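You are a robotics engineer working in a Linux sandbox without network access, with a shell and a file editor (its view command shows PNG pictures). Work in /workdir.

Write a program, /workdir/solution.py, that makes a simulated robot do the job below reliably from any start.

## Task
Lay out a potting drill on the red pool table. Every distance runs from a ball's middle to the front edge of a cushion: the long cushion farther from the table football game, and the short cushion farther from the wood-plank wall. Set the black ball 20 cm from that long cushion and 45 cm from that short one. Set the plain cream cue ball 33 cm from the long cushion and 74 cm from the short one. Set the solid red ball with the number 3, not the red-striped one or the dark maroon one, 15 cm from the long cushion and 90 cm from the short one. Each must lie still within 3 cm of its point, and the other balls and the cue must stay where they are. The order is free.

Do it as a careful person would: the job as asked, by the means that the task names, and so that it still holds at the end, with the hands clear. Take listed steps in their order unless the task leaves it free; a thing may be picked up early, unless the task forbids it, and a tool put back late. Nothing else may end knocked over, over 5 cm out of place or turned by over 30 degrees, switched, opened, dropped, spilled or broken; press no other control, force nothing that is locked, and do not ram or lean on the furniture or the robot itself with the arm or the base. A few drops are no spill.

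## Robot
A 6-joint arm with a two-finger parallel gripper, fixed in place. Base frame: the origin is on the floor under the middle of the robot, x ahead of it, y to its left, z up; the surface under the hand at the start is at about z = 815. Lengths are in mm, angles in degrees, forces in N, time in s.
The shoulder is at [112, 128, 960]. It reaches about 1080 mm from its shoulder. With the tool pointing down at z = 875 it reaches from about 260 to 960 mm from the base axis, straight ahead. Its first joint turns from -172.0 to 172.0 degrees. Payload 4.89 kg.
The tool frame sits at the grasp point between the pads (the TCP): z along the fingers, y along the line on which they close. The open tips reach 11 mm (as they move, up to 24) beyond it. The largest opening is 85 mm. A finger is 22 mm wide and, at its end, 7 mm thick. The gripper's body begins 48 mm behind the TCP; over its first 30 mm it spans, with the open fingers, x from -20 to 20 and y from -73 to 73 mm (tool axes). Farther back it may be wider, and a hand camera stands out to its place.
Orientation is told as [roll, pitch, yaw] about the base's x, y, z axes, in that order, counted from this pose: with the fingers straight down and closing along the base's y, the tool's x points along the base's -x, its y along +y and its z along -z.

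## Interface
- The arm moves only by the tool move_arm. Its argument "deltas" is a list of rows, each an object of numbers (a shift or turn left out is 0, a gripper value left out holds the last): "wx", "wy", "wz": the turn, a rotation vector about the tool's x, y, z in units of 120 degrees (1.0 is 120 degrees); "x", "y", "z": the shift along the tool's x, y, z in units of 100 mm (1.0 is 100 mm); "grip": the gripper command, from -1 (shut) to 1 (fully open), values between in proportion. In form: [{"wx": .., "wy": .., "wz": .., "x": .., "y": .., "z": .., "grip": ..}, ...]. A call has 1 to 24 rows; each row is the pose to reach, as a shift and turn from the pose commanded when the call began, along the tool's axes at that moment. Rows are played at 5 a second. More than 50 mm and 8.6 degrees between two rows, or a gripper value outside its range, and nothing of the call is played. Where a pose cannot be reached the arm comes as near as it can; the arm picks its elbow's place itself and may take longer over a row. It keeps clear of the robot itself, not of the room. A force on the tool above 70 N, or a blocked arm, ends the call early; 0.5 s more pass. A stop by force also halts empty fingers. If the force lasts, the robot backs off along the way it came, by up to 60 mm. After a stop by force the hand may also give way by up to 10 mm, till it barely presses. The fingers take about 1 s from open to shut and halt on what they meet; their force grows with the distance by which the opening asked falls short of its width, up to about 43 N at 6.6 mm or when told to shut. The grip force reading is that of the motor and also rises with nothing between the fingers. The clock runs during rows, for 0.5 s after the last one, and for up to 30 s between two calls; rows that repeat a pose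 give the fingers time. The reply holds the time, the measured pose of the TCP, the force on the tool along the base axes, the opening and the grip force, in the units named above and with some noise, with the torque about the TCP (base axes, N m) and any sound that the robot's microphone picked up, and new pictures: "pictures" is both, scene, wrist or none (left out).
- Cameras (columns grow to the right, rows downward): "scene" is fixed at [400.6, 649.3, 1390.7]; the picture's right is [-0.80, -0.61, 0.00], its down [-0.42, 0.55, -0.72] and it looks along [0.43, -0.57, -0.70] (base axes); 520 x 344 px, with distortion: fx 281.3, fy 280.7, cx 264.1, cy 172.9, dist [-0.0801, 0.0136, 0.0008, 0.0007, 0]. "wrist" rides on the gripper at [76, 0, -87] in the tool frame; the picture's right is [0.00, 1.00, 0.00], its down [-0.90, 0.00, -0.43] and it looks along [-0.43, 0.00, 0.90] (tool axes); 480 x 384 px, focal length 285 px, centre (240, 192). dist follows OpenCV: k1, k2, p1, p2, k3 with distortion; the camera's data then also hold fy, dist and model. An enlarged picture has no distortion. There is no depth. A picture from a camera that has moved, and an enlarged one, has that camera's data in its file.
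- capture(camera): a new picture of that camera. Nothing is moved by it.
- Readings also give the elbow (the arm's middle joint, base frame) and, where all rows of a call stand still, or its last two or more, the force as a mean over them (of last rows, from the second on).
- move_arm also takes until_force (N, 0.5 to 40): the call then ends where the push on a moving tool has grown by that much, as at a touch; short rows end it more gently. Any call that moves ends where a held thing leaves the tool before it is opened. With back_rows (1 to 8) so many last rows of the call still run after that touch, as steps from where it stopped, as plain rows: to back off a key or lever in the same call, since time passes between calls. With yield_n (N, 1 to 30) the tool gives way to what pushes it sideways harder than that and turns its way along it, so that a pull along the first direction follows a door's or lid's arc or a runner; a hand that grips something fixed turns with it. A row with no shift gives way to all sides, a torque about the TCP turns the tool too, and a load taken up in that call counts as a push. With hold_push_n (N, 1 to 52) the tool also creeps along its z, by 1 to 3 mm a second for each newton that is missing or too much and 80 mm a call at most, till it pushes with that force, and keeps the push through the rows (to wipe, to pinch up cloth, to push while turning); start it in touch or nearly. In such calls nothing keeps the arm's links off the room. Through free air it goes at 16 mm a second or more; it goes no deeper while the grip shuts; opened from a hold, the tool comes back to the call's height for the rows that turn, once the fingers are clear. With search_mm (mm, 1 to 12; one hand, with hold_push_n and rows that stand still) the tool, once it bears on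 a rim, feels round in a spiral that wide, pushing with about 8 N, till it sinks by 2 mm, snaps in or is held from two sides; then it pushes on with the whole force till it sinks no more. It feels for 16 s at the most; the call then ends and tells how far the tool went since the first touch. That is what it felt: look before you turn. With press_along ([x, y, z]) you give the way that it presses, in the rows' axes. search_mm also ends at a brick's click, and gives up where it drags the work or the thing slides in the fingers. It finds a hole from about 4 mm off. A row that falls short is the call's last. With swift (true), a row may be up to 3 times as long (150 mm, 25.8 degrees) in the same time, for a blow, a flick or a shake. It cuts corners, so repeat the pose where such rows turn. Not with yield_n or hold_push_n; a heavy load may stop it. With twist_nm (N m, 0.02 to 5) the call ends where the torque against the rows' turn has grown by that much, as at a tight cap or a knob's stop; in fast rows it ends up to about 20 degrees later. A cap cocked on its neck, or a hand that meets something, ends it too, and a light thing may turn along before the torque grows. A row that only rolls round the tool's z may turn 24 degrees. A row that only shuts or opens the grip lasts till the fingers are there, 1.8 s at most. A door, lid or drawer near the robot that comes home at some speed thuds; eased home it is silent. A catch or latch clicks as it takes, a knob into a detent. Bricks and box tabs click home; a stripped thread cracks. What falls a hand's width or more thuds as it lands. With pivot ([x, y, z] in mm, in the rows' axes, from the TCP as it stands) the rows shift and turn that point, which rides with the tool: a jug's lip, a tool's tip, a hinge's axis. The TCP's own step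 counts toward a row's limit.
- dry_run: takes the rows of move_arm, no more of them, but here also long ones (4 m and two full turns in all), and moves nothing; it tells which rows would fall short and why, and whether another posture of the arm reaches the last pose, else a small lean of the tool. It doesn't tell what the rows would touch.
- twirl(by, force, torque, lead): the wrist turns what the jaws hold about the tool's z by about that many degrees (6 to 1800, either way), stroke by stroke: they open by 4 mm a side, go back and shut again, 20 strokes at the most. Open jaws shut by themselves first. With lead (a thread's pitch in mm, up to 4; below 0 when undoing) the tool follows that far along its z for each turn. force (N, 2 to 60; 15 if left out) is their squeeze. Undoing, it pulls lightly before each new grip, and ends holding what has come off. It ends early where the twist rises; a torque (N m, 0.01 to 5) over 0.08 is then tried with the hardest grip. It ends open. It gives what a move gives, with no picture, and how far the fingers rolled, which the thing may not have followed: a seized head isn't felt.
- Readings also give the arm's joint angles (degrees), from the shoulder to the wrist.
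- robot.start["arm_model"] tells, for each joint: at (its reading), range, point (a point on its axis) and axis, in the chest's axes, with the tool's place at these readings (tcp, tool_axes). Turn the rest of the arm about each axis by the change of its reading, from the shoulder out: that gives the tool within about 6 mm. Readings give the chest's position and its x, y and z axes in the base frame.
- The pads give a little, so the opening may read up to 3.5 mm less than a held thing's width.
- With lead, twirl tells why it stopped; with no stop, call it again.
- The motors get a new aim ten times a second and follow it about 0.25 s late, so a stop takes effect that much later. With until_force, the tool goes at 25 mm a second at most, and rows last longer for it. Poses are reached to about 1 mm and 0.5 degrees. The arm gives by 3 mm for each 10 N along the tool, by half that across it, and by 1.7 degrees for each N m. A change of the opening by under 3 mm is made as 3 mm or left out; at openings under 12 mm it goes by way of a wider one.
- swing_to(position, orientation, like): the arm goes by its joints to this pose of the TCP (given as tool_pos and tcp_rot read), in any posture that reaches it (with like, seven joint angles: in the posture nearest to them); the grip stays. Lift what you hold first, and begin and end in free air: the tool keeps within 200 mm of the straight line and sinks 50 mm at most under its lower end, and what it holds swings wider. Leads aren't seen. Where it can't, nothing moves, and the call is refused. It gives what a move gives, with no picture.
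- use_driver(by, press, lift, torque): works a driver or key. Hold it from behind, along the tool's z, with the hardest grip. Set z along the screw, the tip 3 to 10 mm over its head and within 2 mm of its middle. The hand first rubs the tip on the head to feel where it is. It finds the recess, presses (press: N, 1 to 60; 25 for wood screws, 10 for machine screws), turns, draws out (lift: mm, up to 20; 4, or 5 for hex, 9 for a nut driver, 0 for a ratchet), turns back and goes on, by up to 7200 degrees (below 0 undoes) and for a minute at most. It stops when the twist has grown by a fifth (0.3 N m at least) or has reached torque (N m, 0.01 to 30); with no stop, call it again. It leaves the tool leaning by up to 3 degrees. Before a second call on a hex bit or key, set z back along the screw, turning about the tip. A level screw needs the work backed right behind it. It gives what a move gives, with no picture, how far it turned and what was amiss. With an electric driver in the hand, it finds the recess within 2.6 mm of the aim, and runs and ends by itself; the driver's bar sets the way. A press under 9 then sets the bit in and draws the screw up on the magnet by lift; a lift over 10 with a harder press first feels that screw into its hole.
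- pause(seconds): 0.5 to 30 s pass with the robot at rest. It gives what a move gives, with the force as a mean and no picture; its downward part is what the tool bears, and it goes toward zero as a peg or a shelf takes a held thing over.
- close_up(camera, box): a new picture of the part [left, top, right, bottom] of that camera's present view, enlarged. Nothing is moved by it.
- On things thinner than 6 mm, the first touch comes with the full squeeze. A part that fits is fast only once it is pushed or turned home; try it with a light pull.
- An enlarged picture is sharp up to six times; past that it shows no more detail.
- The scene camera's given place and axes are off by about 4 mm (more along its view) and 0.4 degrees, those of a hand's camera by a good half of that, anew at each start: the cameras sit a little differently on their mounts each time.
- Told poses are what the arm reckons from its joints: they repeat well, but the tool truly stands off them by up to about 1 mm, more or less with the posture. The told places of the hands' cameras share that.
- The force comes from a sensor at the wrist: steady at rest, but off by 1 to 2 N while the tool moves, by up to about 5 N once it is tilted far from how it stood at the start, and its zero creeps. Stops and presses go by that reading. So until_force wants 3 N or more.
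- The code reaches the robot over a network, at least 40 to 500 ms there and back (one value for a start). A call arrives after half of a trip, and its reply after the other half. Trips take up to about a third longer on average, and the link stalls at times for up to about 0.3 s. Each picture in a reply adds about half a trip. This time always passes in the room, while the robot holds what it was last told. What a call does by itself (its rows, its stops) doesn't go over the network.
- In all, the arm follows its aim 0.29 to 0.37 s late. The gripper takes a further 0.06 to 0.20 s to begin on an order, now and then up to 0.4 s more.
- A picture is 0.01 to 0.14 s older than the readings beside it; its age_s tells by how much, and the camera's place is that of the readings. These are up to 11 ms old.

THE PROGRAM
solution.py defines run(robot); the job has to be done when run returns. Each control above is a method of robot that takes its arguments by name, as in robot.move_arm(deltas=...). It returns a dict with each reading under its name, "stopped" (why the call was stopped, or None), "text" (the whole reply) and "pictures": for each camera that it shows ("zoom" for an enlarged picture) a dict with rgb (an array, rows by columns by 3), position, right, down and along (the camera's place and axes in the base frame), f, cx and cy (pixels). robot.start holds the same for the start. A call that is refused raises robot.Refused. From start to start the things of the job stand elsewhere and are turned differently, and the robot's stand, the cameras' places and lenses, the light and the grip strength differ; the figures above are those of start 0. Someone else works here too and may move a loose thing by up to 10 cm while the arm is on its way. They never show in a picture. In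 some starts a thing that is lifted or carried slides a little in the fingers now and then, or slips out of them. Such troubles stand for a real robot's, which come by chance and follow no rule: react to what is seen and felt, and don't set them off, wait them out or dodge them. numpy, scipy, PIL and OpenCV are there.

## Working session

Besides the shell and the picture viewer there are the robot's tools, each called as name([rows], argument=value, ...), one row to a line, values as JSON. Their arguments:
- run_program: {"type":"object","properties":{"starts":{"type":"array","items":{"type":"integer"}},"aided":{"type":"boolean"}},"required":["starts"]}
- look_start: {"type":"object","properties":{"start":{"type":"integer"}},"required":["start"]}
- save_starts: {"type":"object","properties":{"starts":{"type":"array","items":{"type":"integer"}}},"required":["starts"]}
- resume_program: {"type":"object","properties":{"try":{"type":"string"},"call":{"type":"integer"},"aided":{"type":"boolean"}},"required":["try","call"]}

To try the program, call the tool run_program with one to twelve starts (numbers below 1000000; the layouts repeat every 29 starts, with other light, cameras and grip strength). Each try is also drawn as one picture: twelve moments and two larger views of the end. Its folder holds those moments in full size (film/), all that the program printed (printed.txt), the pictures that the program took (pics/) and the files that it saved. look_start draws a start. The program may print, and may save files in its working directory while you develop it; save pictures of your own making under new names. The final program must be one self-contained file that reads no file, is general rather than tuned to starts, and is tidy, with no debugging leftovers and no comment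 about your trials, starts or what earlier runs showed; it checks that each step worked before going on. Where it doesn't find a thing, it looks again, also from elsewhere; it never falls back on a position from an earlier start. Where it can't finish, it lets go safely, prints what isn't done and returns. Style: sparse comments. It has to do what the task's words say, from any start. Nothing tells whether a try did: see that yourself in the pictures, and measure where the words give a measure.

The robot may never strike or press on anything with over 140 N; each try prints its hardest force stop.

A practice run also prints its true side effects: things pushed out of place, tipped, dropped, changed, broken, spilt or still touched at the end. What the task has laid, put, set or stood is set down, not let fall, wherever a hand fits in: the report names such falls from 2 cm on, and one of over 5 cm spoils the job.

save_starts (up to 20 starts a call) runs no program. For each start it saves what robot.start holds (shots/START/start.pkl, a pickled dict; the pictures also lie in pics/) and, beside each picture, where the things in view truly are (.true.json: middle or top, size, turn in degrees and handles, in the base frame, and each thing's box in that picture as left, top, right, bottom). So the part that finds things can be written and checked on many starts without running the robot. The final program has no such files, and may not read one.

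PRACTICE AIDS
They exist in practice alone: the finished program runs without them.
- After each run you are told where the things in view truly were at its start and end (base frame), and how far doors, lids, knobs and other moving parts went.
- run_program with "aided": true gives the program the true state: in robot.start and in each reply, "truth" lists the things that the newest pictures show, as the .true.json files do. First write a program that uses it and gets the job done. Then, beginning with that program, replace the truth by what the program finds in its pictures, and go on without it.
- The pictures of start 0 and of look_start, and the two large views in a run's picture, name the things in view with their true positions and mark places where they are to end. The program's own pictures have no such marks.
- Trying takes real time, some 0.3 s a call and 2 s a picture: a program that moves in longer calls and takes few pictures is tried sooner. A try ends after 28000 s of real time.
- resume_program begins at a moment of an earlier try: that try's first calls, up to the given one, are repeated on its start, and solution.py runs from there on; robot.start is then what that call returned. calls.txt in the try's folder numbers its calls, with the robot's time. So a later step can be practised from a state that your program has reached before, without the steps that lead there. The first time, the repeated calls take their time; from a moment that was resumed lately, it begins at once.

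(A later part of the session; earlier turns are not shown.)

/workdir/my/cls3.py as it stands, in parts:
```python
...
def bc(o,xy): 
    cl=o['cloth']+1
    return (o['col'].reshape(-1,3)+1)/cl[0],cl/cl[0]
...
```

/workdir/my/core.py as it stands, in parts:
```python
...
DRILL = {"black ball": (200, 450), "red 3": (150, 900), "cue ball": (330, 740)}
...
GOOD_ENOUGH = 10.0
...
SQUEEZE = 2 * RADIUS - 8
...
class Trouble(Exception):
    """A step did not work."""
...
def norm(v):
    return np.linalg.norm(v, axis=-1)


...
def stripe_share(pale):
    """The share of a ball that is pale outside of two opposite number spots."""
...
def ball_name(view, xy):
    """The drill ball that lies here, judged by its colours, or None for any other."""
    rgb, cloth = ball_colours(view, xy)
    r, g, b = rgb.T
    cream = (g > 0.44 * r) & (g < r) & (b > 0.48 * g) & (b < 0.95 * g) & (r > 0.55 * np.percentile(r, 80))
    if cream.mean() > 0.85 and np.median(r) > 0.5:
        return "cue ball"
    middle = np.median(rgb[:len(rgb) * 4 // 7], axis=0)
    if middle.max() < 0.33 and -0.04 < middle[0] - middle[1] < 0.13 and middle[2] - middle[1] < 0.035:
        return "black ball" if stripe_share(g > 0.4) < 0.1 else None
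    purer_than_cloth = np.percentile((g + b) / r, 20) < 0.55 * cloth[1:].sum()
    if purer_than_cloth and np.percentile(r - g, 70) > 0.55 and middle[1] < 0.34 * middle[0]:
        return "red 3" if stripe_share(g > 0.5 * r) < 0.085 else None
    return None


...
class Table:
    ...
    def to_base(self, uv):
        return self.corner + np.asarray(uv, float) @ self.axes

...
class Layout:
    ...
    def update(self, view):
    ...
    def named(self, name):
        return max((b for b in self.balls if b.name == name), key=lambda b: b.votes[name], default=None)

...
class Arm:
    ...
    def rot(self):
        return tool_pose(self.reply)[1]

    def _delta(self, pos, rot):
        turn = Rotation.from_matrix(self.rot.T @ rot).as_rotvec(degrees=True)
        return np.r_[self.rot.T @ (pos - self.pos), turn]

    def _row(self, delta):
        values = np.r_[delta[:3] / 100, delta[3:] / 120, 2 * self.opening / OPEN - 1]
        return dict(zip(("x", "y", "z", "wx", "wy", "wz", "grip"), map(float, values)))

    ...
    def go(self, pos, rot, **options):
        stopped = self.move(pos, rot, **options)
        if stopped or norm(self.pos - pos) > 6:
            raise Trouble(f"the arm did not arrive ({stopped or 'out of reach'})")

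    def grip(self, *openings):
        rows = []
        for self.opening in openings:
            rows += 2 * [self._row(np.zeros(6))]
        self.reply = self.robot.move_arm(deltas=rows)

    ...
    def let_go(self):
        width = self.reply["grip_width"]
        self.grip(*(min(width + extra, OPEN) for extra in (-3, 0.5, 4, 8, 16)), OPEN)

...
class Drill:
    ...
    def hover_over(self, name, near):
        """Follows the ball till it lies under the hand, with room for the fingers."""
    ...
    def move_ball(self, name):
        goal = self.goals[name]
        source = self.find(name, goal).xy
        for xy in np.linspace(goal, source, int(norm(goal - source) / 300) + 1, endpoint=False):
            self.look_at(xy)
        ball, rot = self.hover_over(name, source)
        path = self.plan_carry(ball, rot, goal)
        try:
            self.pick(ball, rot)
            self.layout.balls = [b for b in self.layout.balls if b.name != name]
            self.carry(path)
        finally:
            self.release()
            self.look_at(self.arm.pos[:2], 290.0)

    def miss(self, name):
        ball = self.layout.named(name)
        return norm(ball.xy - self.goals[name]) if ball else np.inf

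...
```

run_program(starts=[3,5,7,11], aided=true)

```text
start 3: the program ran to its end; ended at 179 s after 97 calls; force stops 0; side effects: none; picture: runs/008_start3/film.png
truly, at the start (base frame, mm): number eight ball middle [626.0, -202.0, 844.0], turned 7.0 degrees; pool table top [955.0, -534.0, 815.0], turned 180.0 degrees; cue ball middle [820.0, -490.0, 844.0], turned 180.0 degrees; number three ball middle [895.0, 185.0, 844.0], turned -133.0 degrees
truly, at the end (base frame, mm): number eight ball middle [660.0, 5.0, 844.0], turned 26.0 degrees; pool table top [955.0, -534.0, 815.0], turned 180.0 degrees; cue ball middle [789.0, -284.0, 844.0], turned -169.0 degrees; number three ball middle [609.0, -444.0, 844.0], turned -138.0 degrees
The black ball lies 0 mm from its point.
The red 3 lies 1 mm from its point.
The cue ball lies 0 mm from its point.

start 5: the program ran to its end; ended at 174 s after 94 calls; force stops 0; side effects: none; picture: runs/008_start5/film.png
truly, at the start (base frame, mm): number eight ball middle [695.0, -181.0, 844.0], turned -48.0 degrees; pool table top [955.0, -484.0, 815.0], turned 180.0 degrees; cue ball middle [820.0, -440.0, 844.0], turned 180.0 degrees; number three ball middle [895.0, 235.0, 844.0], turned -133.0 degrees
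truly, at the end (base frame, mm): number eight ball middle [661.0, 57.0, 844.0], turned -29.0 degrees; pool table top [955.0, -484.0, 815.0], turned 180.0 degrees; cue ball middle [791.0, -234.0, 844.0], turned -168.0 degrees; number three ball middle [610.0, -393.0, 844.0], turned -143.0 degrees
The black ball lies 1 mm from its point.
The red 3 lies 4 mm from its point.
The cue ball lies 2 mm from its point.

start 7: the program ran to its end; ended at 248 s after 153 calls; force stops 0; side effects: none; picture: runs/008_start7/film.png
truly, at the start (base frame, mm): number eight ball middle [703.0, -55.0, 844.0], turned 48.0 degrees; pool table top [955.0, -434.0, 815.0], turned 180.0 degrees; cue ball middle [820.0, -390.0, 844.0], turned 180.0 degrees; number three ball middle [895.0, 285.0, 844.0], turned -133.0 degrees; number six ball middle [923.0, 235.0, 844.0], turned -68.0 degrees
truly, at the end (base frame, mm): number eight ball middle [662.0, 105.0, 844.0], turned 61.0 degrees; pool table top [955.0, -434.0, 815.0], turned 180.0 degrees; cue ball middle [790.0, -184.0, 844.0], turned -167.0 degrees; number three ball middle [609.0, -344.0, 844.0], turned -117.0 degrees
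The black ball lies 2 mm from its point.
The red 3 lies 1 mm from its point.
The cue ball lies 1 mm from its point.

start 11: the program ran to its end; ended at 175 s after 96 calls; force stops 0; side effects: none; picture: runs/008_start11/film.png
truly, at the start (base frame, mm): number eight ball middle [671.0, -118.0, 844.0], turned -32.0 degrees; pool table top [955.0, -484.0, 815.0], turned 180.0 degrees; cue ball middle [820.0, -440.0, 844.0], turned 180.0 degrees; number three ball middle [895.0, 235.0, 844.0], turned -133.0 degrees
truly, at the end (base frame, mm): number eight ball middle [659.0, 55.0, 844.0], turned -16.0 degrees; pool table top [955.0, -484.0, 815.0], turned 180.0 degrees; cue ball middle [789.0, -235.0, 844.0], turned -168.0 degrees; number three ball middle [608.0, -394.0, 844.0], turned -136.0 degrees
The black ball lies 3 mm from its point.
The red 3 lies 3 mm from its point.
The cue ball lies 2 mm from its point.
```

```bash
cd /workdir && ls runs/008_start7; python - <<'EOF'
import pickle,numpy as np
for st in (7,):
    L=pickle.load(open(f'runs/008_start{st}/log.pkl','rb'))
    last={}
    for i,(n,kw,r) in enumerate(L):
        for t in r.get('truth',[]):
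            if 'centre' in t:
                c=np.array(t['centre'])
                if t['name'] in last and np.linalg.norm(c-last[t['name']])>2: print(i,r['clock'],t['name'],last[t['name']],'->',c,'tcp',r['tool_pos'])
                last[t['name']]=c
EOF
cat runs/008_start7/calls.txt | head -5
```

```text
calls.txt
film
film.png
log.pkl
pics
printed.txt
solution.py
trace.txt
44 58.3 number eight ball [703. -54. 844.] -> [703. -54. 861.] tcp [702.5, -54.3, 861.1]
45 61.1 number eight ball [703. -54. 861.] -> [683.  25. 861.] tcp [682.6, 25.0, 861.5]
46 63.9 number eight ball [683.  25. 861.] -> [661. 105. 861.] tcp [661.1, 104.8, 861.7]
47 66.6 number eight ball [661. 105. 861.] -> [662. 105. 844.] tcp [661.8, 104.8, 844.1]
69 102.4 number three ball [895. 287. 844.] -> [894. 287. 861.] tcp [896.1, 285.8, 861.5]
70 105.0 number three ball [894. 287. 861.] -> [834. 322. 860.] tcp [836.2, 320.9, 860.6]
71 110.5 number three ball [834. 322. 860.] -> [792.  90. 852.] tcp [795.6, 89.2, 861.3]
72 114.1 number three ball [792.  90. 852.] -> [770. -37. 852.] tcp [773.8, -37.4, 861.2]
73 119.7 number three ball [770. -37. 852.] -> [ 660. -248.  851.] tcp [663.6, -249.5, 860.1]
74 122.8 number three ball [ 660. -248.  851.] -> [ 608. -344.  853.] tcp [611.6, -345.8, 861.9]
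75 124.8 number three ball [ 608. -344.  853.] -> [ 609. -344.  844.] tcp [612.0, -345.9, 852.6]
89 150.3 cue ball [ 820. -389.  844.] -> [ 820. -389.  860.] tcp [820.9, -389.4, 861.0]
90 153.4 cue ball [ 820. -389.  860.] -> [ 806. -287.  860.] tcp [806.4, -287.3, 860.9]
91 156.6 cue ball [ 806. -287.  860.] -> [ 791. -185.  861.] tcp [791.9, -185.6, 861.4]
92 159.3 cue ball [ 791. -185.  861.] -> [ 791. -185.  844.] tcp [791.7, -185.5, 844.1]
146 234.1 cue ball [ 791. -185.  844.] -> [ 790. -184.  861.] tcp [791.3, -185.1, 861.3]
147 236.9 cue ball [ 790. -184.  861.] -> [ 790. -184.  844.] tcp [791.6, -184.9, 843.5]
1 0.2 s dry_run
2 2.9 s move_arm
3 3.2 s dry_run
4 6.0 s move_arm
5 6.3 s dry_run
```

View /workdir/runs/008_start7/film.png

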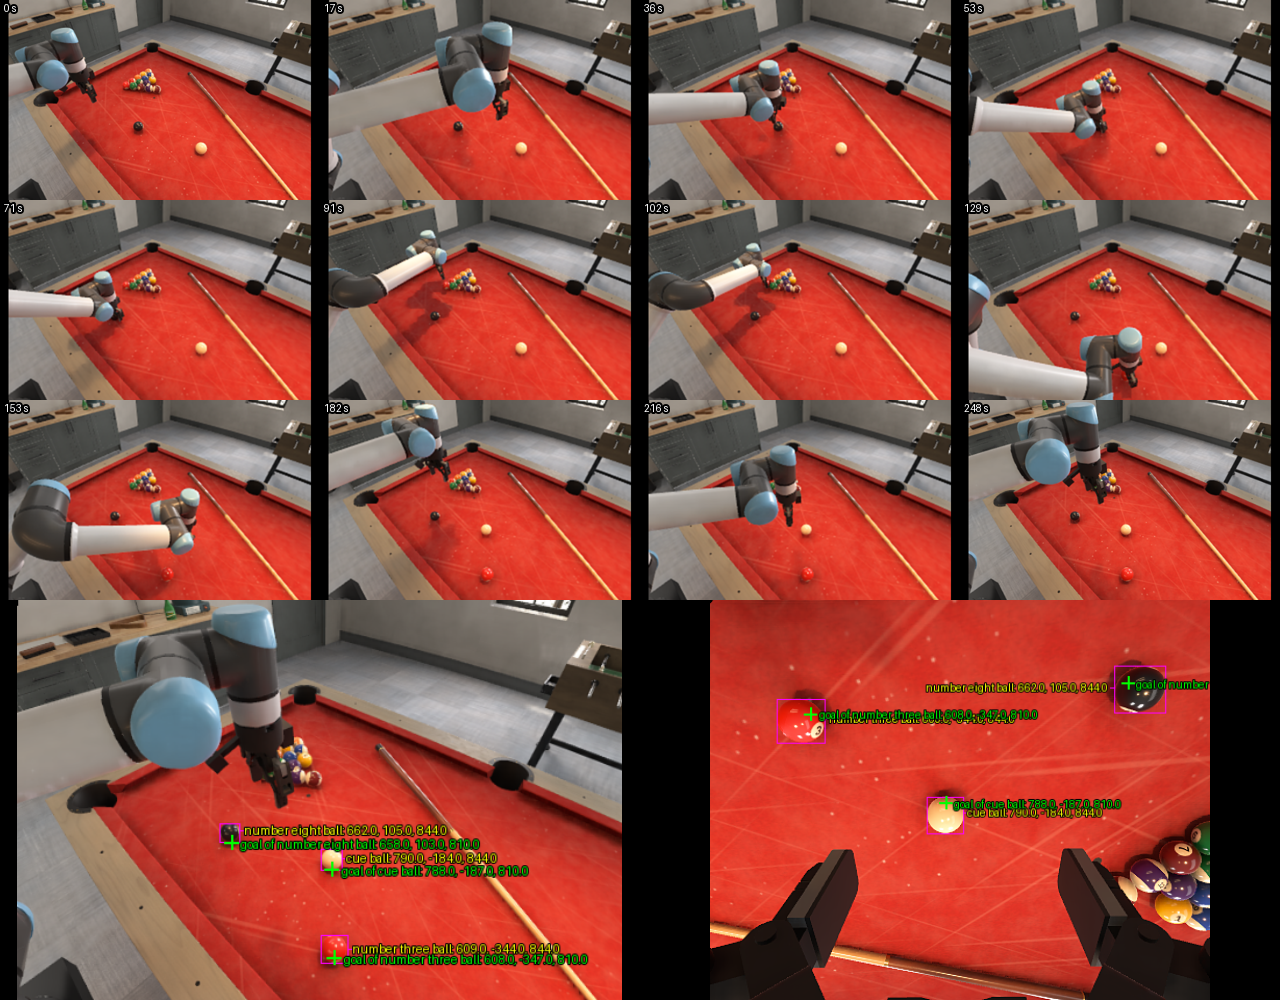

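```bash
cd /workdir && grep -n '##' runs/008_start7/trace.txt | cut -c1-330; sed -n '/^92 /,/^104 /p' runs/008_start7/trace.txt | cut -c1-120; python my/feat.py runs/008_start{3,5,7,11}; python my/cls3.py | head -6
```

```text
14:## calibrate [2.5 1.4 0. ]
15:## measure_table (array([461.8, 554.6]), np.float64(360.01), [('black ball', [706.0, -53.0]), ('cue ball', [825.0, -393.0]), (None, [926.0, 233.0]), (None, [984.0, 134.0]), (None, [955.0, 183.0]), (None, [1017.0, 86.0]), ('red 3', [897.0, 281.0]), (None, [1072.0, 184.0]), (None, [957.0, 284.0]), (None, [1134.0, 285.0])])
18:## hover_over ('black ball', array([702.7, -54. ]), {None: 0.0, 'black ball': np.float64(9.540203681103482e-05)}, np.float64(225.42679400629282))
19:## plan_carry [[703.0, -54.0, 862.0], [703.0, -54.0, 862.0], [682.0, 25.0, 862.0], [662.0, 105.0, 862.0], [662.0, 105.0, 862.0]]
35:## hover_over ('red 3', array([896.7, 286. ]), {None: 0.0, 'red 3': np.float64(6.719900625245522e-05)}, np.float64(8.193804743267798))
36:## plan_carry [[897.0, 286.0, 862.0], [836.0, 321.0, 862.0], [774.0, -37.0, 862.0], [612.0, -345.0, 862.0], [612.0, -345.0, 862.0]]
52:## hover_over ('cue ball', array([ 820.9, -389.6]), {None: 0.0, 'cue ball': np.float64(5.814085710649805e-05)}, np.float64(169.59076990512662))
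53:## plan_carry [[821.0, -390.0, 862.0], [821.0, -390.0, 862.0], [806.0, -287.0, 862.0], [792.0, -185.0, 862.0], [792.0, -185.0, 862.0]]
82:## hover_over ('cue ball', array([ 791.9, -184.9]), {None: np.float64(2.9201539358124695e-05), 'cue ball': np.float64(5.619976335758268e-05)}, np.float64(161.2838118129171))
83:## plan_carry [[792.0, -185.0, 862.0], [792.0, -185.0, 862.0], [792.0, -185.0, 862.0], [792.0, -185.0, 862.0], [792.0, -185.0, 862.0]]
93:## at_rest (True, [('black ball', 1.9), ('red 3', 0.7), ('cue ball', 0.8)])
92 159.3 [791.7, -185.5, 844.1] [-0.2, 0.2, -13.1] w 56.8 29.7 F [0.2, 0.5, -1.2] 12  stopped in row 11: the force on th
93 164.1 [791.8, -185.5, 844.0] [-0.2, 0.2, -13.1] w 85.2 0.1 F [-0.2, 0.6, 0.3] 12  
94 166.5 [791.5, -185.6, 924.1] [-0.2, 0.2, -13.1] w 85.2 0.0 F [0.0, 0.2, -0.1] 8  
96 168.3 [790.1, -184.5, 1046.3] [-0.2, 0.2, -13.1] w 85.2 0.1 F [-0.1, 0.1, -0.4] 5 PIC 
98 170.3 [768.8, -180.1, 1126.1] [0.2, -0.1, -13.1] w 85.2 0.1 F [-0.1, 0.3, -0.2] 3 PIC 
100 173.1 [788.5, -187.4, 1056.6] [0.1, -0.1, 27.0] w 85.2 0.1 F [0.0, 0.4, 0.6] 7 PIC 
102 176.0 [719.9, -286.7, 1126.7] [-0.2, -0.3, -22.1] w 85.2 0.0 F [0.2, 0.7, 0.0] 9 PIC 
106 178.5 [861.7, -258.5, 1150.7] [-0.1, -15.9, -16.3] w 85.2 0.1 F [-0.5, 0.9, 0.6] 6 PIC 
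108 181.7 [720.3, 53.8, 1127.2] [0.2, 0.0, 3.9] w 85.2 0.0 F [0.2, 0.3, 0.1] 10 PIC 
112 184.3 [857.1, 47.5, 1151.3] [0.0, -16.2, 3.4] w 85.2 0.1 F [-0.2, 0.8, 0.7] 6 PIC 
114 188.3 [481.3, -283.1, 1127.3] [-0.2, 0.0, -30.7] w 85.2 0.0 F [0.2, 0.5, 0.2] 14 PIC 
116 191.4 [478.0, 52.4, 1127.3] [0.4, 0.1, 6.1] w 85.2 0.1 F [-0.3, -0.3, 0.4] 10 PIC 
120 196.1 [649.4, -562.6, 1153.8] [-0.2, -16.3, -40.7] w 85.2 0.1 F [-0.5, 0.4, 0.5] 17 PIC 
122 198.6 [488.6, -626.8, 1126.8] [0.2, 0.1, -52.2] w 85.2 0.1 F [-0.1, 0.4, 0.1] 7 PIC 
124 204.6 [700.5, 308.8, 1124.2] [-0.1, 0.0, 21.9] w 85.2 0.1 F [-0.1, -0.3, 0.2] 24  
125 205.9 [721.7, 393.5, 1126.0] [0.1, 0.2, 28.8] w 85.2 0.1 F [-0.2, 0.0, 0.1] 3 PIC 
130 208.5 [801.8, 329.6, 1166.0] [0.0, -24.0, 22.1] w 85.2 0.0 F [-0.3, 1.3, 0.7] 6 PIC 
132 211.6 [484.0, 389.4, 1125.1] [0.0, -0.1, 38.9] w 85.2 0.0 F [0.4, 0.3, 0.6] 10 PIC 
134 215.8 [681.9, -173.4, 1047.4] [-0.2, 0.0, -39.4] w 85.2 0.1 F [-0.2, 0.7, 0.3] 16 PIC 
136 218.3 [769.2, -180.2, 1126.5] [0.2, 0.1, -13.2] w 85.2 0.2 F [-0.3, 0.1, 0.3] 6 PIC 
138 219.9 [769.8, -179.5, 1126.5] [-0.1, -0.3, -13.2] w 85.2 0.1 F [-0.2, 0.4, 0.6] 2 PIC 
140 222.6 [793.1, -185.2, 943.5] [0.0, 0.0, -13.2] w 85.2 0.1 F [-0.4, 0.1, 0.3] 7 PIC 
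## hover_over ('cue ball', array([ 791.9, -184.9]), {None: np.float64(2.9201539358124695e-05), 'cue ball': np.float64(5.
## plan_carry [[792.0, -185.0, 862.0], [792.0, -185.0, 862.0], [792.0, -185.0, 862.0], [792.0, -185.0, 862.0], [792.0, -
143 224.9 [791.4, -185.0, 904.0] [0.0, 0.1, -12.7] w 85.2 0.0 F [-0.2, -0.1, 0.7] 5  
144 228.6 [792.9, -184.8, 843.2] [0.1, 0.2, -13.2] w 85.2 0.1 F [-0.3, -0.5, 0.5] 15 PIC 
145 232.8 [792.9, -184.8, 843.5] [0.1, 0.1, -13.2] w 56.8 30.3 F [-0.1, 0.1, 0.5] 12  
146 234.1 [791.3, -185.1, 861.3] [0.1, 0.2, -13.2] w 56.8 30.7 F [-0.4, 0.6, -1.3] 3  
147 236.9 [791.6, -184.9, 843.5] [0.1, 0.2, -13.2] w 56.8 30.5 F [-0.4, 0.2, -1.1] 12  stopped in row 11: the force on t
148 241.5 [791.7, -185.0, 843.6] [-0.2, -0.3, -13.2] w 85.2 0.1 F [-0.3, 0.3, 0.6] 12  
149 243.8 [791.1, -184.7, 923.5] [-0.2, -0.3, -13.2] w 85.2 0.0 F [-0.1, -0.1, 0.3] 8  
151 245.7 [790.0, -184.7, 1046.1] [0.1, 0.2, -13.2] w 85.2 0.0 F [0.0, 0.1, 0.0] 5 PIC 
153 248.4 [655.1, -135.1, 1166.4] [0.0, 0.1, -11.6] w 85.2 0.1 F [0.3, -0.1, 0.3] 7 PIC 
## at_rest (True, [('black ball', 1.9), ('red 3', 0.7), ('cue ball', 0.8)])
whole high
[(('cue', 'cue ball'), 98), (('cue', None), 2), (('eight', 'black ball'), 90), (('eleven', None), 88), (('fifteen', None), 97), (('five', None), 68), (('four', None), 52), (('fourteen', None), 66), (('nine', None), 54), (('one', None), 90), (('seven', None), 96), (('six', None), 120), (('ten', None), 44), (('thirteen', None), 51), (('three', 'red 3'), 127), (('twelve', None), 122), (('two', None), 29)]
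whole low
[(('cue', 'cue ball'), 7), (('eight', 'black ball'), 4), (('three', 'red 3'), 6)]
partial
[(('?', None), 13), (('cue', 'cue ball'), 9), (('cue', None), 3), (('eight', 'black ball'), 17), (('eight', None), 2), (('eleven', None), 7), (('fifteen', None), 28), (('five', None), 16), (('four', None), 9), (('fourteen', None), 11), (('nine', None), 13), (('one', None), 21), (('seven', 'black ball'), 1), (('seven', None), 30), (('six', 'black ball'), 1), (('six', None), 43), (('ten', None), 14), (('thirteen', None), 19), (('three', 'red 3'), 48), (('three', None), 7), (('twelve', None), 15), (('two', None), 6)]
```

```bash
cd /workdir && cat > my/cls4.py <<'EOF'
exec(open('my/cls3.py').read().split('for lab')[0])
import cv2
O=[o for o in A if o['whole'] and o['h']>120 and o['score']>0.33]
def f(o):
    rgb,cl=bc(o,0); r,g,b=rgb.T
    return [(g > 0.44 * r).mean(),(g<r).mean(),(b > 0.48 * g).mean(),(b < 0.95 * g).mean(),(r > 0.55 * np.percentile(r, 80)).mean(),np.median(r),np.median(g/r),np.median(b/g)]
bad=[o for o in O if o['name']=='cue' and core.ball_name(o,0) is None]
for o in bad: print(o['run'],o['i'],np.round(f(o),2),o['cloth'])
S=bad+[o for o in O if o['name']=='cue'][::6]+[o for o in O if o['name'] in('nine','one','thirteen','fifteen','eleven','ten')][::14]
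S=S[:48]; S+= [S[-1]]*(48-len(S))
im=np.vstack([np.hstack([o['crop'] for o in S[i:i+12]]) for i in range(0,48,12)])
cv2.imwrite('my/m.png',im[...,::-1])
EOF
python my/cls4.py
```

```text
runs/008_start7 96 [1.   0.85 1.   0.94 1.   1.   0.96 0.67] [254.39229  78.02877  58.31165]
runs/008_start7 108 [1.   0.84 1.   0.95 1.   1.01 0.96 0.67] [253.11981   75.01581   57.043835]
```

View /workdir/my/m.png

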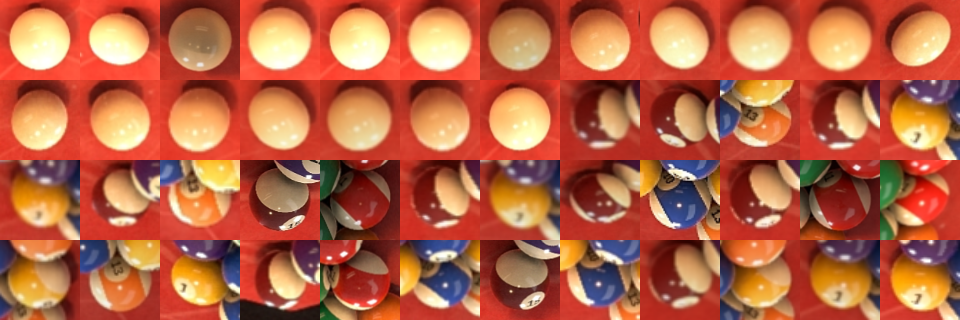

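```bash
cd /workdir && python - <<'EOF'
s=open('my/core.py').read()
a='''    cream = (g > 0.44 * r) & (g < r) & (b > 0.48 * g) & (b < 0.95 * g) & (r > 0.55 * np.percentile(r, 80))
'''
b='''    cream = (g > 0.44 * r) & (b > 0.48 * g) & (r > 0.9 * np.maximum(g, b)) & (r > 0.55 * np.percentile(r, 80))
'''
assert a in s
open('my/core.py','w').write(s.replace(a,b))
EOF
cat > my/cls5.py <<'EOF'
exec(open('my/cls3.py').read().split('for lab')[0])
O=[o for o in A if o['whole'] and o['h']>120 and o['score']>0.33]
T={'cue':'cue ball','eight':'black ball','three':'red 3'}
for gain in ((1,1,1),(1.15,1.15,1.15),(1.3,1.3,1.3),(0.7,0.7,0.7),(1.06,1,0.92),(0.94,1,1.08),(1,1.06,1),(1,0.94,1)):
    C=collections.Counter()
    for o in O:
        p=dict(col=np.minimum(o['col']*gain,255),cloth=np.minimum(o['cloth']*gain,255))
        n=core.ball_name(p,None)
        if n!=T.get(o['name']): C[o['name'],n]+=1
    print(gain,dict(C))
by=collections.defaultdict(list)
for o in O:
    r,g,b=bc(o,0)[0].T
    by[o['name']].append(((g > 0.44 * r) & (b > 0.48 * g) & (r > 0.9 * np.maximum(g, b)) & (r > 0.55 * np.percentile(r, 80))).mean())
print({k:(round(float(min(v)),2),round(float(max(v)),2)) for k,v in by.items()})
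print('cloth red',np.percentile([o['cloth'][0] for o in O],[0,10,50,90,100]))
EOF
python my/cls5.py
```

```text
(1, 1, 1) {}
(1.15, 1.15, 1.15) {('three', None): 1}
(1.3, 1.3, 1.3) {('thirteen', 'cue ball'): 2, ('three', None): 5, ('eight', None): 1}
(0.7, 0.7, 0.7) {}
(1.06, 1, 0.92) {}
(0.94, 1, 1.08) {('thirteen', 'cue ball'): 4, ('three', None): 1, ('eight', None): 1}
(1, 1.06, 1) {('three', None): 1}
(1, 0.94, 1) {('thirteen', 'cue ball'): 1}
{'twelve': (0.37, 0.62), 'fifteen': (0.39, 0.79), 'seven': (0.18, 0.53), 'one': (0.18, 0.39), 'thirteen': (0.48, 0.82), 'three': (0.01, 0.23), 'five': (0.18, 0.4), 'six': (0.0, 0.14), 'eleven': (0.11, 0.42), 'ten': (0.26, 0.51), 'nine': (0.23, 0.63), 'fourteen': (0.18, 0.36), 'two': (0.11, 0.29), 'four': (0.22, 0.74), 'cue': (0.96, 1.0), 'eight': (0.37, 0.55)}
cloth red [148.01332092 173.47782898 201.49662781 231.23149109 254.39228821]
```

```bash
cd /workdir && sed -i 's/if cream.mean() > 0.85 and/if cream.mean() > 0.9 and/' my/core.py && cat > my/cls6.py <<'EOF'
exec(open('my/cls3.py').read().split('for lab')[0])
O=[o for o in A if o['whole'] and o['h']>120 and o['score']>0.33]
T={'cue':'cue ball','eight':'black ball','three':'red 3'}
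def f(p):
    rgb,cloth=bc(p,0); r,g,b=rgb.T
    m=np.median(rgb[:len(rgb) * 4 // 7], axis=0)
    return np.array([np.percentile((g + b) / r, 20)/cloth[1:].sum(),np.percentile(r - g, 70),m[1]/m[0],stripe_share(g>0.5*r),m.max(),m[0]-m[1],m[2]-m[1],stripe_share(g>0.4)])
np.set_printoptions(precision=2,suppress=True,linewidth=200)
print('pure vivid g/r stripe | top r-g b-g stripe')
for gain in ((1,1,1),(1.15,1.15,1.15),(0.94,1,1.08)):
    print(gain)
    for n in('three','eleven','seven','five','eight','twelve','four'):
        F=np.array([f(dict(col=np.minimum(o['col']*gain,255),cloth=np.minimum(o['cloth']*gain,255))) for o in O if o['name']==n])
        sl=slice(0,4) if n in('three','eleven','seven','five') else slice(4,8)
        print(f'  {n:8}',F.min(0)[sl],np.percentile(F,5,axis=0)[sl],np.percentile(F,95,axis=0)[sl],F.max(0)[sl])
EOF
python my/cls6.py; python my/cls5.py | head -8
```

```text
pure vivid g/r stripe | top r-g b-g stripe
(1, 1, 1)
  three    [0.27 0.63 0.13 0.  ] [0.31 0.65 0.16 0.  ] [0.44 1.02 0.26 0.03] [0.48 1.06 0.32 0.05]
  eleven   [0.42 0.56 0.17 0.11] [0.49 0.6  0.19 0.13] [0.69 1.02 0.29 0.23] [0.78 1.04 0.42 0.29]
  seven    [0.65 0.22 0.26 0.06] [0.77 0.24 0.29 0.08] [1.18 0.47 0.46 0.19] [1.25 0.53 0.53 0.28]
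  five     [0.84 0.51 0.4  0.08] [0.95 0.53 0.41 0.1 ] [1.15 0.73 0.5  0.28] [1.23 0.74 0.52 0.4 ]
  eight    [ 0.16  0.02 -0.04  0.  ] [ 0.17  0.03 -0.03  0.01] [ 0.24  0.07 -0.01  0.07] [ 0.26  0.08 -0.    0.09]
  twelve   [ 0.25  0.09 -0.17  0.12] [ 0.32  0.15 -0.15  0.18] [0.82 0.25 0.14 0.32] [0.87 0.31 0.18 0.37]
  four     [0.24 0.07 0.08 0.02] [0.24 0.08 0.1  0.04] [0.44 0.2  0.17 0.11] [0.46 0.21 0.18 0.15]
(1.15, 1.15, 1.15)
  three    [0.27 0.63 0.13 0.  ] [0.31 0.65 0.16 0.  ] [0.44 0.99 0.29 0.04] [0.48 1.04 0.37 0.07]
  eleven   [0.43 0.56 0.18 0.11] [0.5  0.6  0.2  0.14] [0.7  0.96 0.31 0.24] [0.79 1.02 0.42 0.32]
  seven    [0.64 0.22 0.26 0.06] [0.74 0.24 0.29 0.08] [1.17 0.47 0.46 0.19] [1.24 0.53 0.53 0.28]
  five     [0.84 0.43 0.4  0.1 ] [0.95 0.48 0.41 0.11] [1.16 0.69 0.57 0.36] [1.26 0.72 0.59 0.49]
  eight    [ 0.16  0.02 -0.04  0.  ] [ 0.17  0.03 -0.03  0.01] [ 0.26  0.07 -0.01  0.07] [ 0.28  0.09 -0.    0.09]
  twelve   [ 0.25  0.09 -0.17  0.12] [ 0.32  0.15 -0.15  0.18] [0.82 0.25 0.15 0.32] [0.87 0.31 0.18 0.37]
  four     [0.24 0.07 0.08 0.02] [0.24 0.09 0.1  0.04] [0.44 0.2  0.17 0.11] [0.45 0.21 0.18 0.15]
(0.94, 1, 1.08)
  three    [0.27 0.62 0.13 0.  ] [0.3  0.64 0.17 0.  ] [0.43 1.01 0.28 0.04] [0.48 1.05 0.34 0.08]
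  eleven   [0.42 0.55 0.18 0.13] [0.49 0.59 0.2  0.15] [0.69 1.   0.31 0.25] [0.78 1.02 0.45 0.31]
  seven    [0.65 0.21 0.28 0.07] [0.76 0.22 0.31 0.08] [1.17 0.46 0.49 0.23] [1.24 0.51 0.57 0.37]
  five     [0.83 0.48 0.42 0.11] [0.93 0.5  0.43 0.14] [1.14 0.69 0.53 0.33] [1.21 0.7  0.55 0.45]
  eight    [ 0.16  0.01 -0.03  0.01] [ 0.17  0.02 -0.02  0.01] [ 0.24  0.06 -0.    0.08] [0.26 0.07 0.01 0.1 ]
  twelve   [ 0.26  0.07 -0.14  0.14] [ 0.32  0.13 -0.12  0.19] [0.82 0.22 0.18 0.34] [0.87 0.28 0.22 0.4 ]
  four     [0.26 0.06 0.1  0.03] [0.27 0.07 0.13 0.05] [0.47 0.19 0.22 0.12] [0.48 0.2  0.22 0.17]
(1, 1, 1) {}
(1.15, 1.15, 1.15) {('three', None): 1}
(1.3, 1.3, 1.3) {('three', None): 5, ('eight', None): 1}
(0.7, 0.7, 0.7) {}
(1.06, 1, 0.92) {}
(0.94, 1, 1.08) {('three', None): 1, ('eight', None): 1}
(1, 1.06, 1) {('three', None): 1}
(1, 0.94, 1) {}
```

```bash
cd /workdir && python - <<'EOF'
s=open('my/core.py').read()
def rep(a,b,n=1):
    global s
    assert s.count(a)==n,(a,s.count(a))
    s=s.replace(a,b)
rep(' > 0.55 and middle[1] < 0.34 * middle[0]:',' > 0.55:')
rep('stripe_share(g > 0.4) < 0.1 ','stripe_share(g > 0.4) < 0.115 ')
rep('''        ball, rot = self.hover_over(name, source)
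''','''        ball, rot = self.hover_over(name, source)
        if self.miss(name) <= GOOD_ENOUGH:
            return
''')
open('my/core.py','w').write(s)
EOF
python my/cls5.py | head -8
cat > my/ev.py <<'EOF'
"""events in aided runs"""
import pickle,sys,numpy as np,os
for f in sys.argv[1:]:
    L=pickle.load(open(f+'/log.pkl','rb'))
    last={};off={};ev=[];ff=[]
    for i,(n,kw,r) in enumerate(L):
        if 'tool_pos' not in r: continue
        p=np.array(r['tool_pos'])
        if r['finger_force']>8: ff.append(r['finger_force'])
        if r.get('stopped') and 'as much as was asked' not in r['stopped']: ev.append(f"{i} STOP {r['stopped'][:70]}")
        for t in r.get('truth',[]):
            if 'centre' not in t: continue
            c=np.array(t['centre']); nm=t['name'].split()[-2]
            held=np.linalg.norm(c-p)<25 and r['grip_width']<62
            if held:
                if nm in off and np.linalg.norm(c-p-off[nm])>3.5: ev.append(f"{i} slide {nm} {(c-p).round().tolist()}")
                off[nm]=c-p
            else:
                off.pop(nm,None)
                if nm in last and np.linalg.norm(c-last[nm])>2.5: ev.append(f"{i} moved {nm} by {(c-last[nm]).round().tolist()} tcp-dist {np.linalg.norm(c-p):.0f}")
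            last[nm]=c
    gaps=[l.split('(')[-1].rstrip(')\n')[:4] for l in open(f+'/trace.txt') if 'hover_over' in l and 'red 3' in l]
    print(f,'force',round(np.median(ff)) if ff else None,'gap3',gaps,'; '.join(ev))
EOF
python my/ev.py runs/008*; cat my/core.py my/dev_tail.py > solution.py
```

```text
(1, 1, 1) {}
(1.15, 1.15, 1.15) {}
(1.3, 1.3, 1.3) {('three', None): 2}
(0.7, 0.7, 0.7) {}
(1.06, 1, 0.92) {}
(0.94, 1, 1.08) {}
(1, 1.06, 1) {}
(1, 0.94, 1) {}
runs/008_start11 force 27 gap3 ['11.2'] 
runs/008_start3 force 31 gap3 ['9.67'] 68 slide three [0.0, 1.0, -7.0]; 69 slide three [0.0, 1.0, -11.0]
runs/008_start5 force 26 gap3 ['10.5'] 
runs/008_start7 force 30 gap3 ['8.19'] 71 slide three [-4.0, 1.0, -9.0]
```

run_program(starts=[14,15,16,17,18,20,22,24,25,27,28,0], aided=true)

```text
start 14: the program ran to its end; ended at 174 s after 93 calls; force stops 0; side effects: none; picture: runs/009_start14/film.png
truly, at the start (base frame, mm): number eight ball middle [545.0, -99.0, 844.0], turned 21.0 degrees; pool table top [905.0, -534.0, 815.0], turned 180.0 degrees; cue ball middle [770.0, -490.0, 844.0], turned 180.0 degrees; number three ball middle [845.0, 185.0, 844.0], turned -133.0 degrees
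truly, at the end (base frame, mm): number eight ball middle [609.0, 5.0, 844.0], turned 32.0 degrees; pool table top [905.0, -534.0, 815.0], turned 180.0 degrees; cue ball middle [740.0, -285.0, 844.0], turned -169.0 degrees; number three ball middle [560.0, -444.0, 844.0], turned -143.0 degrees
The black ball lies 1 mm from its point.
The red 3 lies 3 mm from its point.
The cue ball lies 2 mm from its point.

start 15: the program ran to its end; ended at 204 s after 93 calls; force stops 0; side effects: none; picture: runs/009_start15/film.png
truly, at the start (base frame, mm): number eight ball middle [648.0, -185.0, 844.0], turned -166.0 degrees; cue ball middle [770.0, -490.0, 844.0], turned 180.0 degrees; number three ball middle [845.0, 185.0, 844.0], turned -133.0 degrees
truly, at the end (base frame, mm): number eight ball middle [610.0, 7.0, 844.0], turned -150.0 degrees; pool table top [905.0, -534.0, 815.0], turned 180.0 degrees; cue ball middle [741.0, -282.0, 844.0], turned -169.0 degrees; number three ball middle [561.0, -441.0, 844.0], turned -157.0 degrees
The black ball lies 3 mm from its point.
The red 3 lies 4 mm from its point.
The cue ball lies 3 mm from its point.

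start 16: the program ran to its end; ended at 207 s after 94 calls; force stops 0; side effects: none; picture: runs/009_start16/film.png
truly, at the start (base frame, mm): number eight ball middle [607.0, -76.0, 844.0], turned -151.0 degrees; pool table top [955.0, -484.0, 815.0], turned 180.0 degrees; cue ball middle [820.0, -440.0, 844.0], turned 180.0 degrees; number three ball middle [895.0, 235.0, 844.0], turned -133.0 degrees
truly, at the end (base frame, mm): number eight ball middle [661.0, 58.0, 844.0], turned -139.0 degrees; pool table top [955.0, -484.0, 815.0], turned 180.0 degrees; cue ball middle [790.0, -232.0, 844.0], turned -168.0 degrees; number three ball middle [611.0, -392.0, 844.0], turned -144.0 degrees
The black ball lies 4 mm from its point.
The red 3 lies 3 mm from its point.
The cue ball lies 2 mm from its point.

start 17: the program ran to its end; ended at 180 s after 93 calls; force stops 0; side effects: none; picture: runs/009_start17/film.png
truly, at the start (base frame, mm): number eight ball middle [584.0, -167.0, 844.0], turned -29.0 degrees; pool table top [905.0, -484.0, 815.0], turned 180.0 degrees; cue ball middle [770.0, -440.0, 844.0], turned 180.0 degrees; number three ball middle [845.0, 235.0, 844.0], turned -133.0 degrees
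truly, at the end (base frame, mm): number eight ball middle [609.0, 53.0, 844.0], turned -8.0 degrees; pool table top [905.0, -484.0, 815.0], turned 180.0 degrees; cue ball middle [740.0, -236.0, 844.0], turned -168.0 degrees; number three ball middle [560.0, -394.0, 844.0], turned -140.0 degrees
The black ball lies 4 mm from its point.
The red 3 lies 1 mm from its point.
The cue ball lies 2 mm from its point.

start 18: the program ran to its end; ended at 211 s after 104 calls; force stops 0; side effects: none; picture: runs/009_start18/film.png
truly, at the start (base frame, mm): number eight ball middle [747.0, -148.0, 844.0], turned -138.0 degrees; pool table top [1005.0, -534.0, 815.0], turned 180.0 degrees; cue ball middle [870.0, -490.0, 844.0], turned 180.0 degrees; number three ball middle [945.0, 185.0, 844.0], turned -133.0 degrees
truly, at the end (base frame, mm): number eight ball middle [711.0, 3.0, 844.0], turned -126.0 degrees; pool table top [1005.0, -534.0, 815.0], turned 180.0 degrees; cue ball middle [840.0, -286.0, 844.0], turned -169.0 degrees; number three ball middle [660.0, -446.0, 844.0], turned -118.0 degrees
The black ball lies 2 mm from its point.
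The red 3 lies 2 mm from its point.
The cue ball lies 1 mm from its point.

start 20: the program ran to its end; ended at 188 s after 96 calls; force stops 0; side effects: none; picture: runs/009_start20/film.png
truly, at the start (base frame, mm): number eight ball middle [698.0, -82.0, 844.0], turned 61.0 degrees; pool table top [955.0, -484.0, 815.0], turned 180.0 degrees; cue ball middle [820.0, -440.0, 844.0], turned 180.0 degrees; number three ball middle [895.0, 235.0, 844.0], turned -133.0 degrees
truly, at the end (base frame, mm): number eight ball middle [661.0, 55.0, 844.0], turned 72.0 degrees; pool table top [955.0, -484.0, 815.0], turned 180.0 degrees; cue ball middle [790.0, -235.0, 844.0], turned -168.0 degrees; number three ball middle [610.0, -395.0, 844.0], turned -140.0 degrees
The black ball lies 2 mm from its point.
The red 3 lies 1 mm from its point.
The cue ball lies 0 mm from its point.

start 22: the program ran to its end; ended at 206 s after 93 calls; force stops 0; side effects: none; picture: runs/009_start22/film.png
truly, at the start (base frame, mm): number eight ball middle [656.0, -180.0, 844.0], turned -140.0 degrees; pool table top [955.0, -484.0, 815.0], turned 180.0 degrees; cue ball middle [820.0, -440.0, 844.0], turned 180.0 degrees; number three ball middle [895.0, 235.0, 844.0], turned -133.0 degrees
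truly, at the end (base frame, mm): number eight ball middle [662.0, 57.0, 844.0], turned -120.0 degrees; pool table top [955.0, -484.0, 815.0], turned 180.0 degrees; cue ball middle [790.0, -233.0, 844.0], turned -169.0 degrees; number three ball middle [610.0, -393.0, 844.0], turned -141.0 degrees
The black ball lies 4 mm from its point.
The red 3 lies 2 mm from its point.
The cue ball lies 1 mm from its point.

start 24: the program ran to its end; ended at 179 s after 98 calls; force stops 0; side effects: none; picture: runs/009_start24/film.png
truly, at the start (base frame, mm): number eight ball middle [707.0, -132.0, 844.0], turned 49.0 degrees; pool table top [955.0, -434.0, 815.0], turned 180.0 degrees; cue ball middle [820.0, -390.0, 844.0], turned 180.0 degrees; number three ball middle [895.0, 285.0, 844.0], turned -133.0 degrees; number six ball middle [923.0, 236.0, 844.0], turned -68.0 degrees; number seven ball middle [952.0, 186.0, 844.0], turned -44.0 degrees; number twelve ball middle [980.0, 137.0, 844.0], turned 29.0 degrees
truly, at the end (base frame, mm): number eight ball middle [660.0, 105.0, 844.0], turned 69.0 degrees; pool table top [955.0, -434.0, 815.0], turned 180.0 degrees; cue ball middle [790.0, -185.0, 844.0], turned -168.0 degrees; number three ball middle [607.0, -344.0, 844.0], turned -114.0 degrees
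The black ball lies 3 mm from its point.
The red 3 lies 3 mm from its point.
The cue ball lies 0 mm from its point.

start 25: the program ran to its end; ended at 179 s after 92 calls; force stops 0; side effects: none; picture: runs/009_start25/film.png
truly, at the start (base frame, mm): number eight ball middle [523.0, -139.0, 844.0], turned 129.0 degrees; pool table top [905.0, -484.0, 815.0], turned 180.0 degrees; cue ball middle [770.0, -440.0, 844.0], turned 180.0 degrees; number three ball middle [845.0, 235.0, 844.0], turned -133.0 degrees
truly, at the end (base frame, mm): number eight ball middle [611.0, 54.0, 844.0], turned 149.0 degrees; pool table top [905.0, -484.0, 815.0], turned 180.0 degrees; cue ball middle [740.0, -235.0, 844.0], turned -168.0 degrees; number three ball middle [559.0, -395.0, 844.0], turned -142.0 degrees
The black ball lies 3 mm from its point.
The red 3 lies 3 mm from its point.
The cue ball lies 2 mm from its point.

start 27: the program ran to its end; ended at 171 s after 98 calls; force stops 0; side effects: none; picture: runs/009_start27/film.png
truly, at the start (base frame, mm): number eight ball middle [667.0, -80.0, 844.0], turned -12.0 degrees; pool table top [955.0, -434.0, 815.0], turned 180.0 degrees; cue ball middle [820.0, -390.0, 844.0], turned 180.0 degrees; number three ball middle [895.0, 285.0, 844.0], turned -133.0 degrees
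truly, at the end (base frame, mm): number eight ball middle [661.0, 104.0, 844.0], turned 3.0 degrees; pool table top [955.0, -434.0, 815.0], turned 180.0 degrees; cue ball middle [791.0, -186.0, 844.0], turned -168.0 degrees; number three ball middle [609.0, -344.0, 844.0], turned -110.0 degrees
The black ball lies 4 mm from its point.
The red 3 lies 1 mm from its point.
The cue ball lies 2 mm from its point.

start 28: the program ran to its end; ended at 174 s after 97 calls; force stops 0; side effects: none; picture: runs/009_start28/film.png
truly, at the start (base frame, mm): number eight ball middle [638.0, -181.0, 844.0], turned 141.0 degrees; pool table top [955.0, -534.0, 815.0], turned 180.0 degrees; cue ball middle [820.0, -490.0, 844.0], turned 180.0 degrees; number three ball middle [895.0, 185.0, 844.0], turned -133.0 degrees
truly, at the end (base frame, mm): number eight ball middle [661.0, 7.0, 844.0], turned 158.0 degrees; pool table top [955.0, -534.0, 815.0], turned 180.0 degrees; cue ball middle [790.0, -284.0, 844.0], turned -169.0 degrees; number three ball middle [610.0, -443.0, 844.0], turned -140.0 degrees
The black ball lies 2 mm from its point.
The red 3 lies 2 mm from its point.
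The cue ball lies 1 mm from its point.

start 0: the program ran to its end; ended at 172 s after 93 calls; force stops 0; side effects: none; picture: runs/009_start0/film.png
truly, at the start (base frame, mm): number eight ball middle [533.0, -108.0, 844.0], turned -135.0 degrees; pool table top [905.0, -534.0, 815.0], turned 180.0 degrees; cue ball middle [770.0, -490.0, 844.0], turned 180.0 degrees; number three ball middle [845.0, 185.0, 844.0], turned -133.0 degrees; number six ball middle [873.0, 136.0, 844.0], turned -68.0 degrees; number seven ball middle [902.0, 86.0, 844.0], turned -44.0 degrees
truly, at the end (base frame, mm): number eight ball middle [611.0, 5.0, 844.0], turned -124.0 degrees; pool table top [905.0, -534.0, 815.0], turned 180.0 degrees; cue ball middle [741.0, -284.0, 844.0], turned -169.0 degrees; number three ball middle [561.0, -444.0, 844.0], turned -140.0 degrees
The black ball lies 3 mm from its point.
The red 3 lies 2 mm from its point.
The cue ball lies 1 mm from its point.
```

```bash
cd /workdir; python my/ev.py runs/009*; python my/feat.py runs/009_start*; python my/cls5.py | head -8
```

```text
runs/009_start0 force 41 gap3 ['8.90'] 
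runs/009_start14 force 33 gap3 ['9.76'] 
runs/009_start15 force 24 gap3 ['8.95'] 
runs/009_start16 force 19 gap3 ['9.82'] 
runs/009_start17 force 22 gap3 ['10.6'] 
runs/009_start18 force 34 gap3 ['9.97'] 
runs/009_start20 force 34 gap3 ['10.2'] 
runs/009_start22 force 38 gap3 ['7.24'] 
runs/009_start24 force 39 gap3 ['8.60'] 71 slide three [-1.0, -0.0, -7.0]
runs/009_start25 force 20 gap3 ['11.2'] 
runs/009_start27 force 24 gap3 ['8.10'] 
runs/009_start28 force 30 gap3 ['10.1'] 72 slide three [0.0, 0.0, -6.0]
(1, 1, 1) {}
(1.15, 1.15, 1.15) {}
(1.3, 1.3, 1.3) {('eight', None): 1, ('three', None): 2}
(0.7, 0.7, 0.7) {}
(1.06, 1, 0.92) {('cue', None): 1}
(0.94, 1, 1.08) {}
(1, 1.06, 1) {}
(1, 0.94, 1) {}
```

```bash
cd /workdir && cat > my/fault_tail.py <<'EOF'


_MODES = {(545, -99): "drop", (648, -185): "deep", (607, -76): "land", (584, -167): "stale", (747, -148): "pre", (698, -82): "offx",
          (656, -180): "pre2", (707, -132): "drop_rack"}
_run2 = run


def run(robot):
    c = next(t["centre"] for t in robot.start["truth"] if "eight" in t["name"])
    mode = min(_MODES.items(), key=lambda kv: norm(np.array(kv[0]) - c[:2]))[1]
    print("MODE", mode)
    done = set()
    pick, carry, measure = Drill.pick, Drill.carry, Drill.measure_table

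    def f_pick(self, ball, rot):
        self.cur = ball.name
        if ball.name not in done and mode in ("land", "offx") and ball.name != "red 3":
            done.add(ball.name)
            ball.xy = ball.xy + (rot[:2, 1] * (38 if ball.name == "black ball" else 25) if mode == "land" else rot[:2, 0] * (20 if ball.name == "black ball" else -50))
        pick(self, ball, rot)
        if ball.name not in done and mode == "deep":
            done.add(ball.name)
            self.arm.let_go()
            self.arm.go(self.arm.pos + (0, 0, {"black ball": 16, "red 3": 18, "cue ball": 21}[ball.name]), rot, speed=20)
            self.arm.grip(68, 64, 60.5, 57, 53.5, SQUEEZE)

    def f_carry(self, path):
        if self.cur not in done and mode in ("drop", "drop_rack"):
            done.add(self.cur)
            k = 2 if mode == "drop" or self.cur != "red 3" else 1
            carry(self, path[:k])
            d = self.arm._delta(*path[k])
            n = int(norm(d[:3]) / 11) + 1
            rows = []
            for i in range(1, min(n, 9) + 1):
                if i == min(n, 9) - 3:
                    self.arm.opening = 80
                rows.append(self.arm._row(d * i / n))
            self.arm.reply = self.robot.move_arm(deltas=rows)
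            raise Trouble("injected slip")
        carry(self, path)

    def f_measure(self):
        measure(self)
        if mode == "stale":
            for n, s in zip(DRILL, ((100, 0), (-70, 70), (0, 100))):
                self.layout.named(n).xy += s
        if mode in ("pre", "pre2"):
            goals = dict(self.goals)
            t = self.layout.table
            if mode == "pre":
                self.goals.update({"black ball": t.to_base((32, 620)), "cue ball": t.to_base((430, 1010))})
            else:
                self.goals.update({"black ball": t.to_base((310, 730)), "cue ball": t.to_base((330, 850)), "red 3": t.to_base((415, 205))})
            for n in self.goals:
                if norm(self.goals[n] - goals[n]) > 1:
                    try:
                        self.move_ball(n)
                    except Trouble as e:
                        print("pre", n, e)
            print("pre placed", [(n, round(float(self.miss(n)))) for n in DRILL])
            self.camera_error = np.zeros(3)
            self.layout = None
            measure(self)

    Drill.pick, Drill.carry, Drill.measure_table = f_pick, f_carry, f_measure
    _run2(robot)
EOF
cat my/core.py my/dev_tail.py my/fault_tail.py > solution.py
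```

```text
(no output)
```

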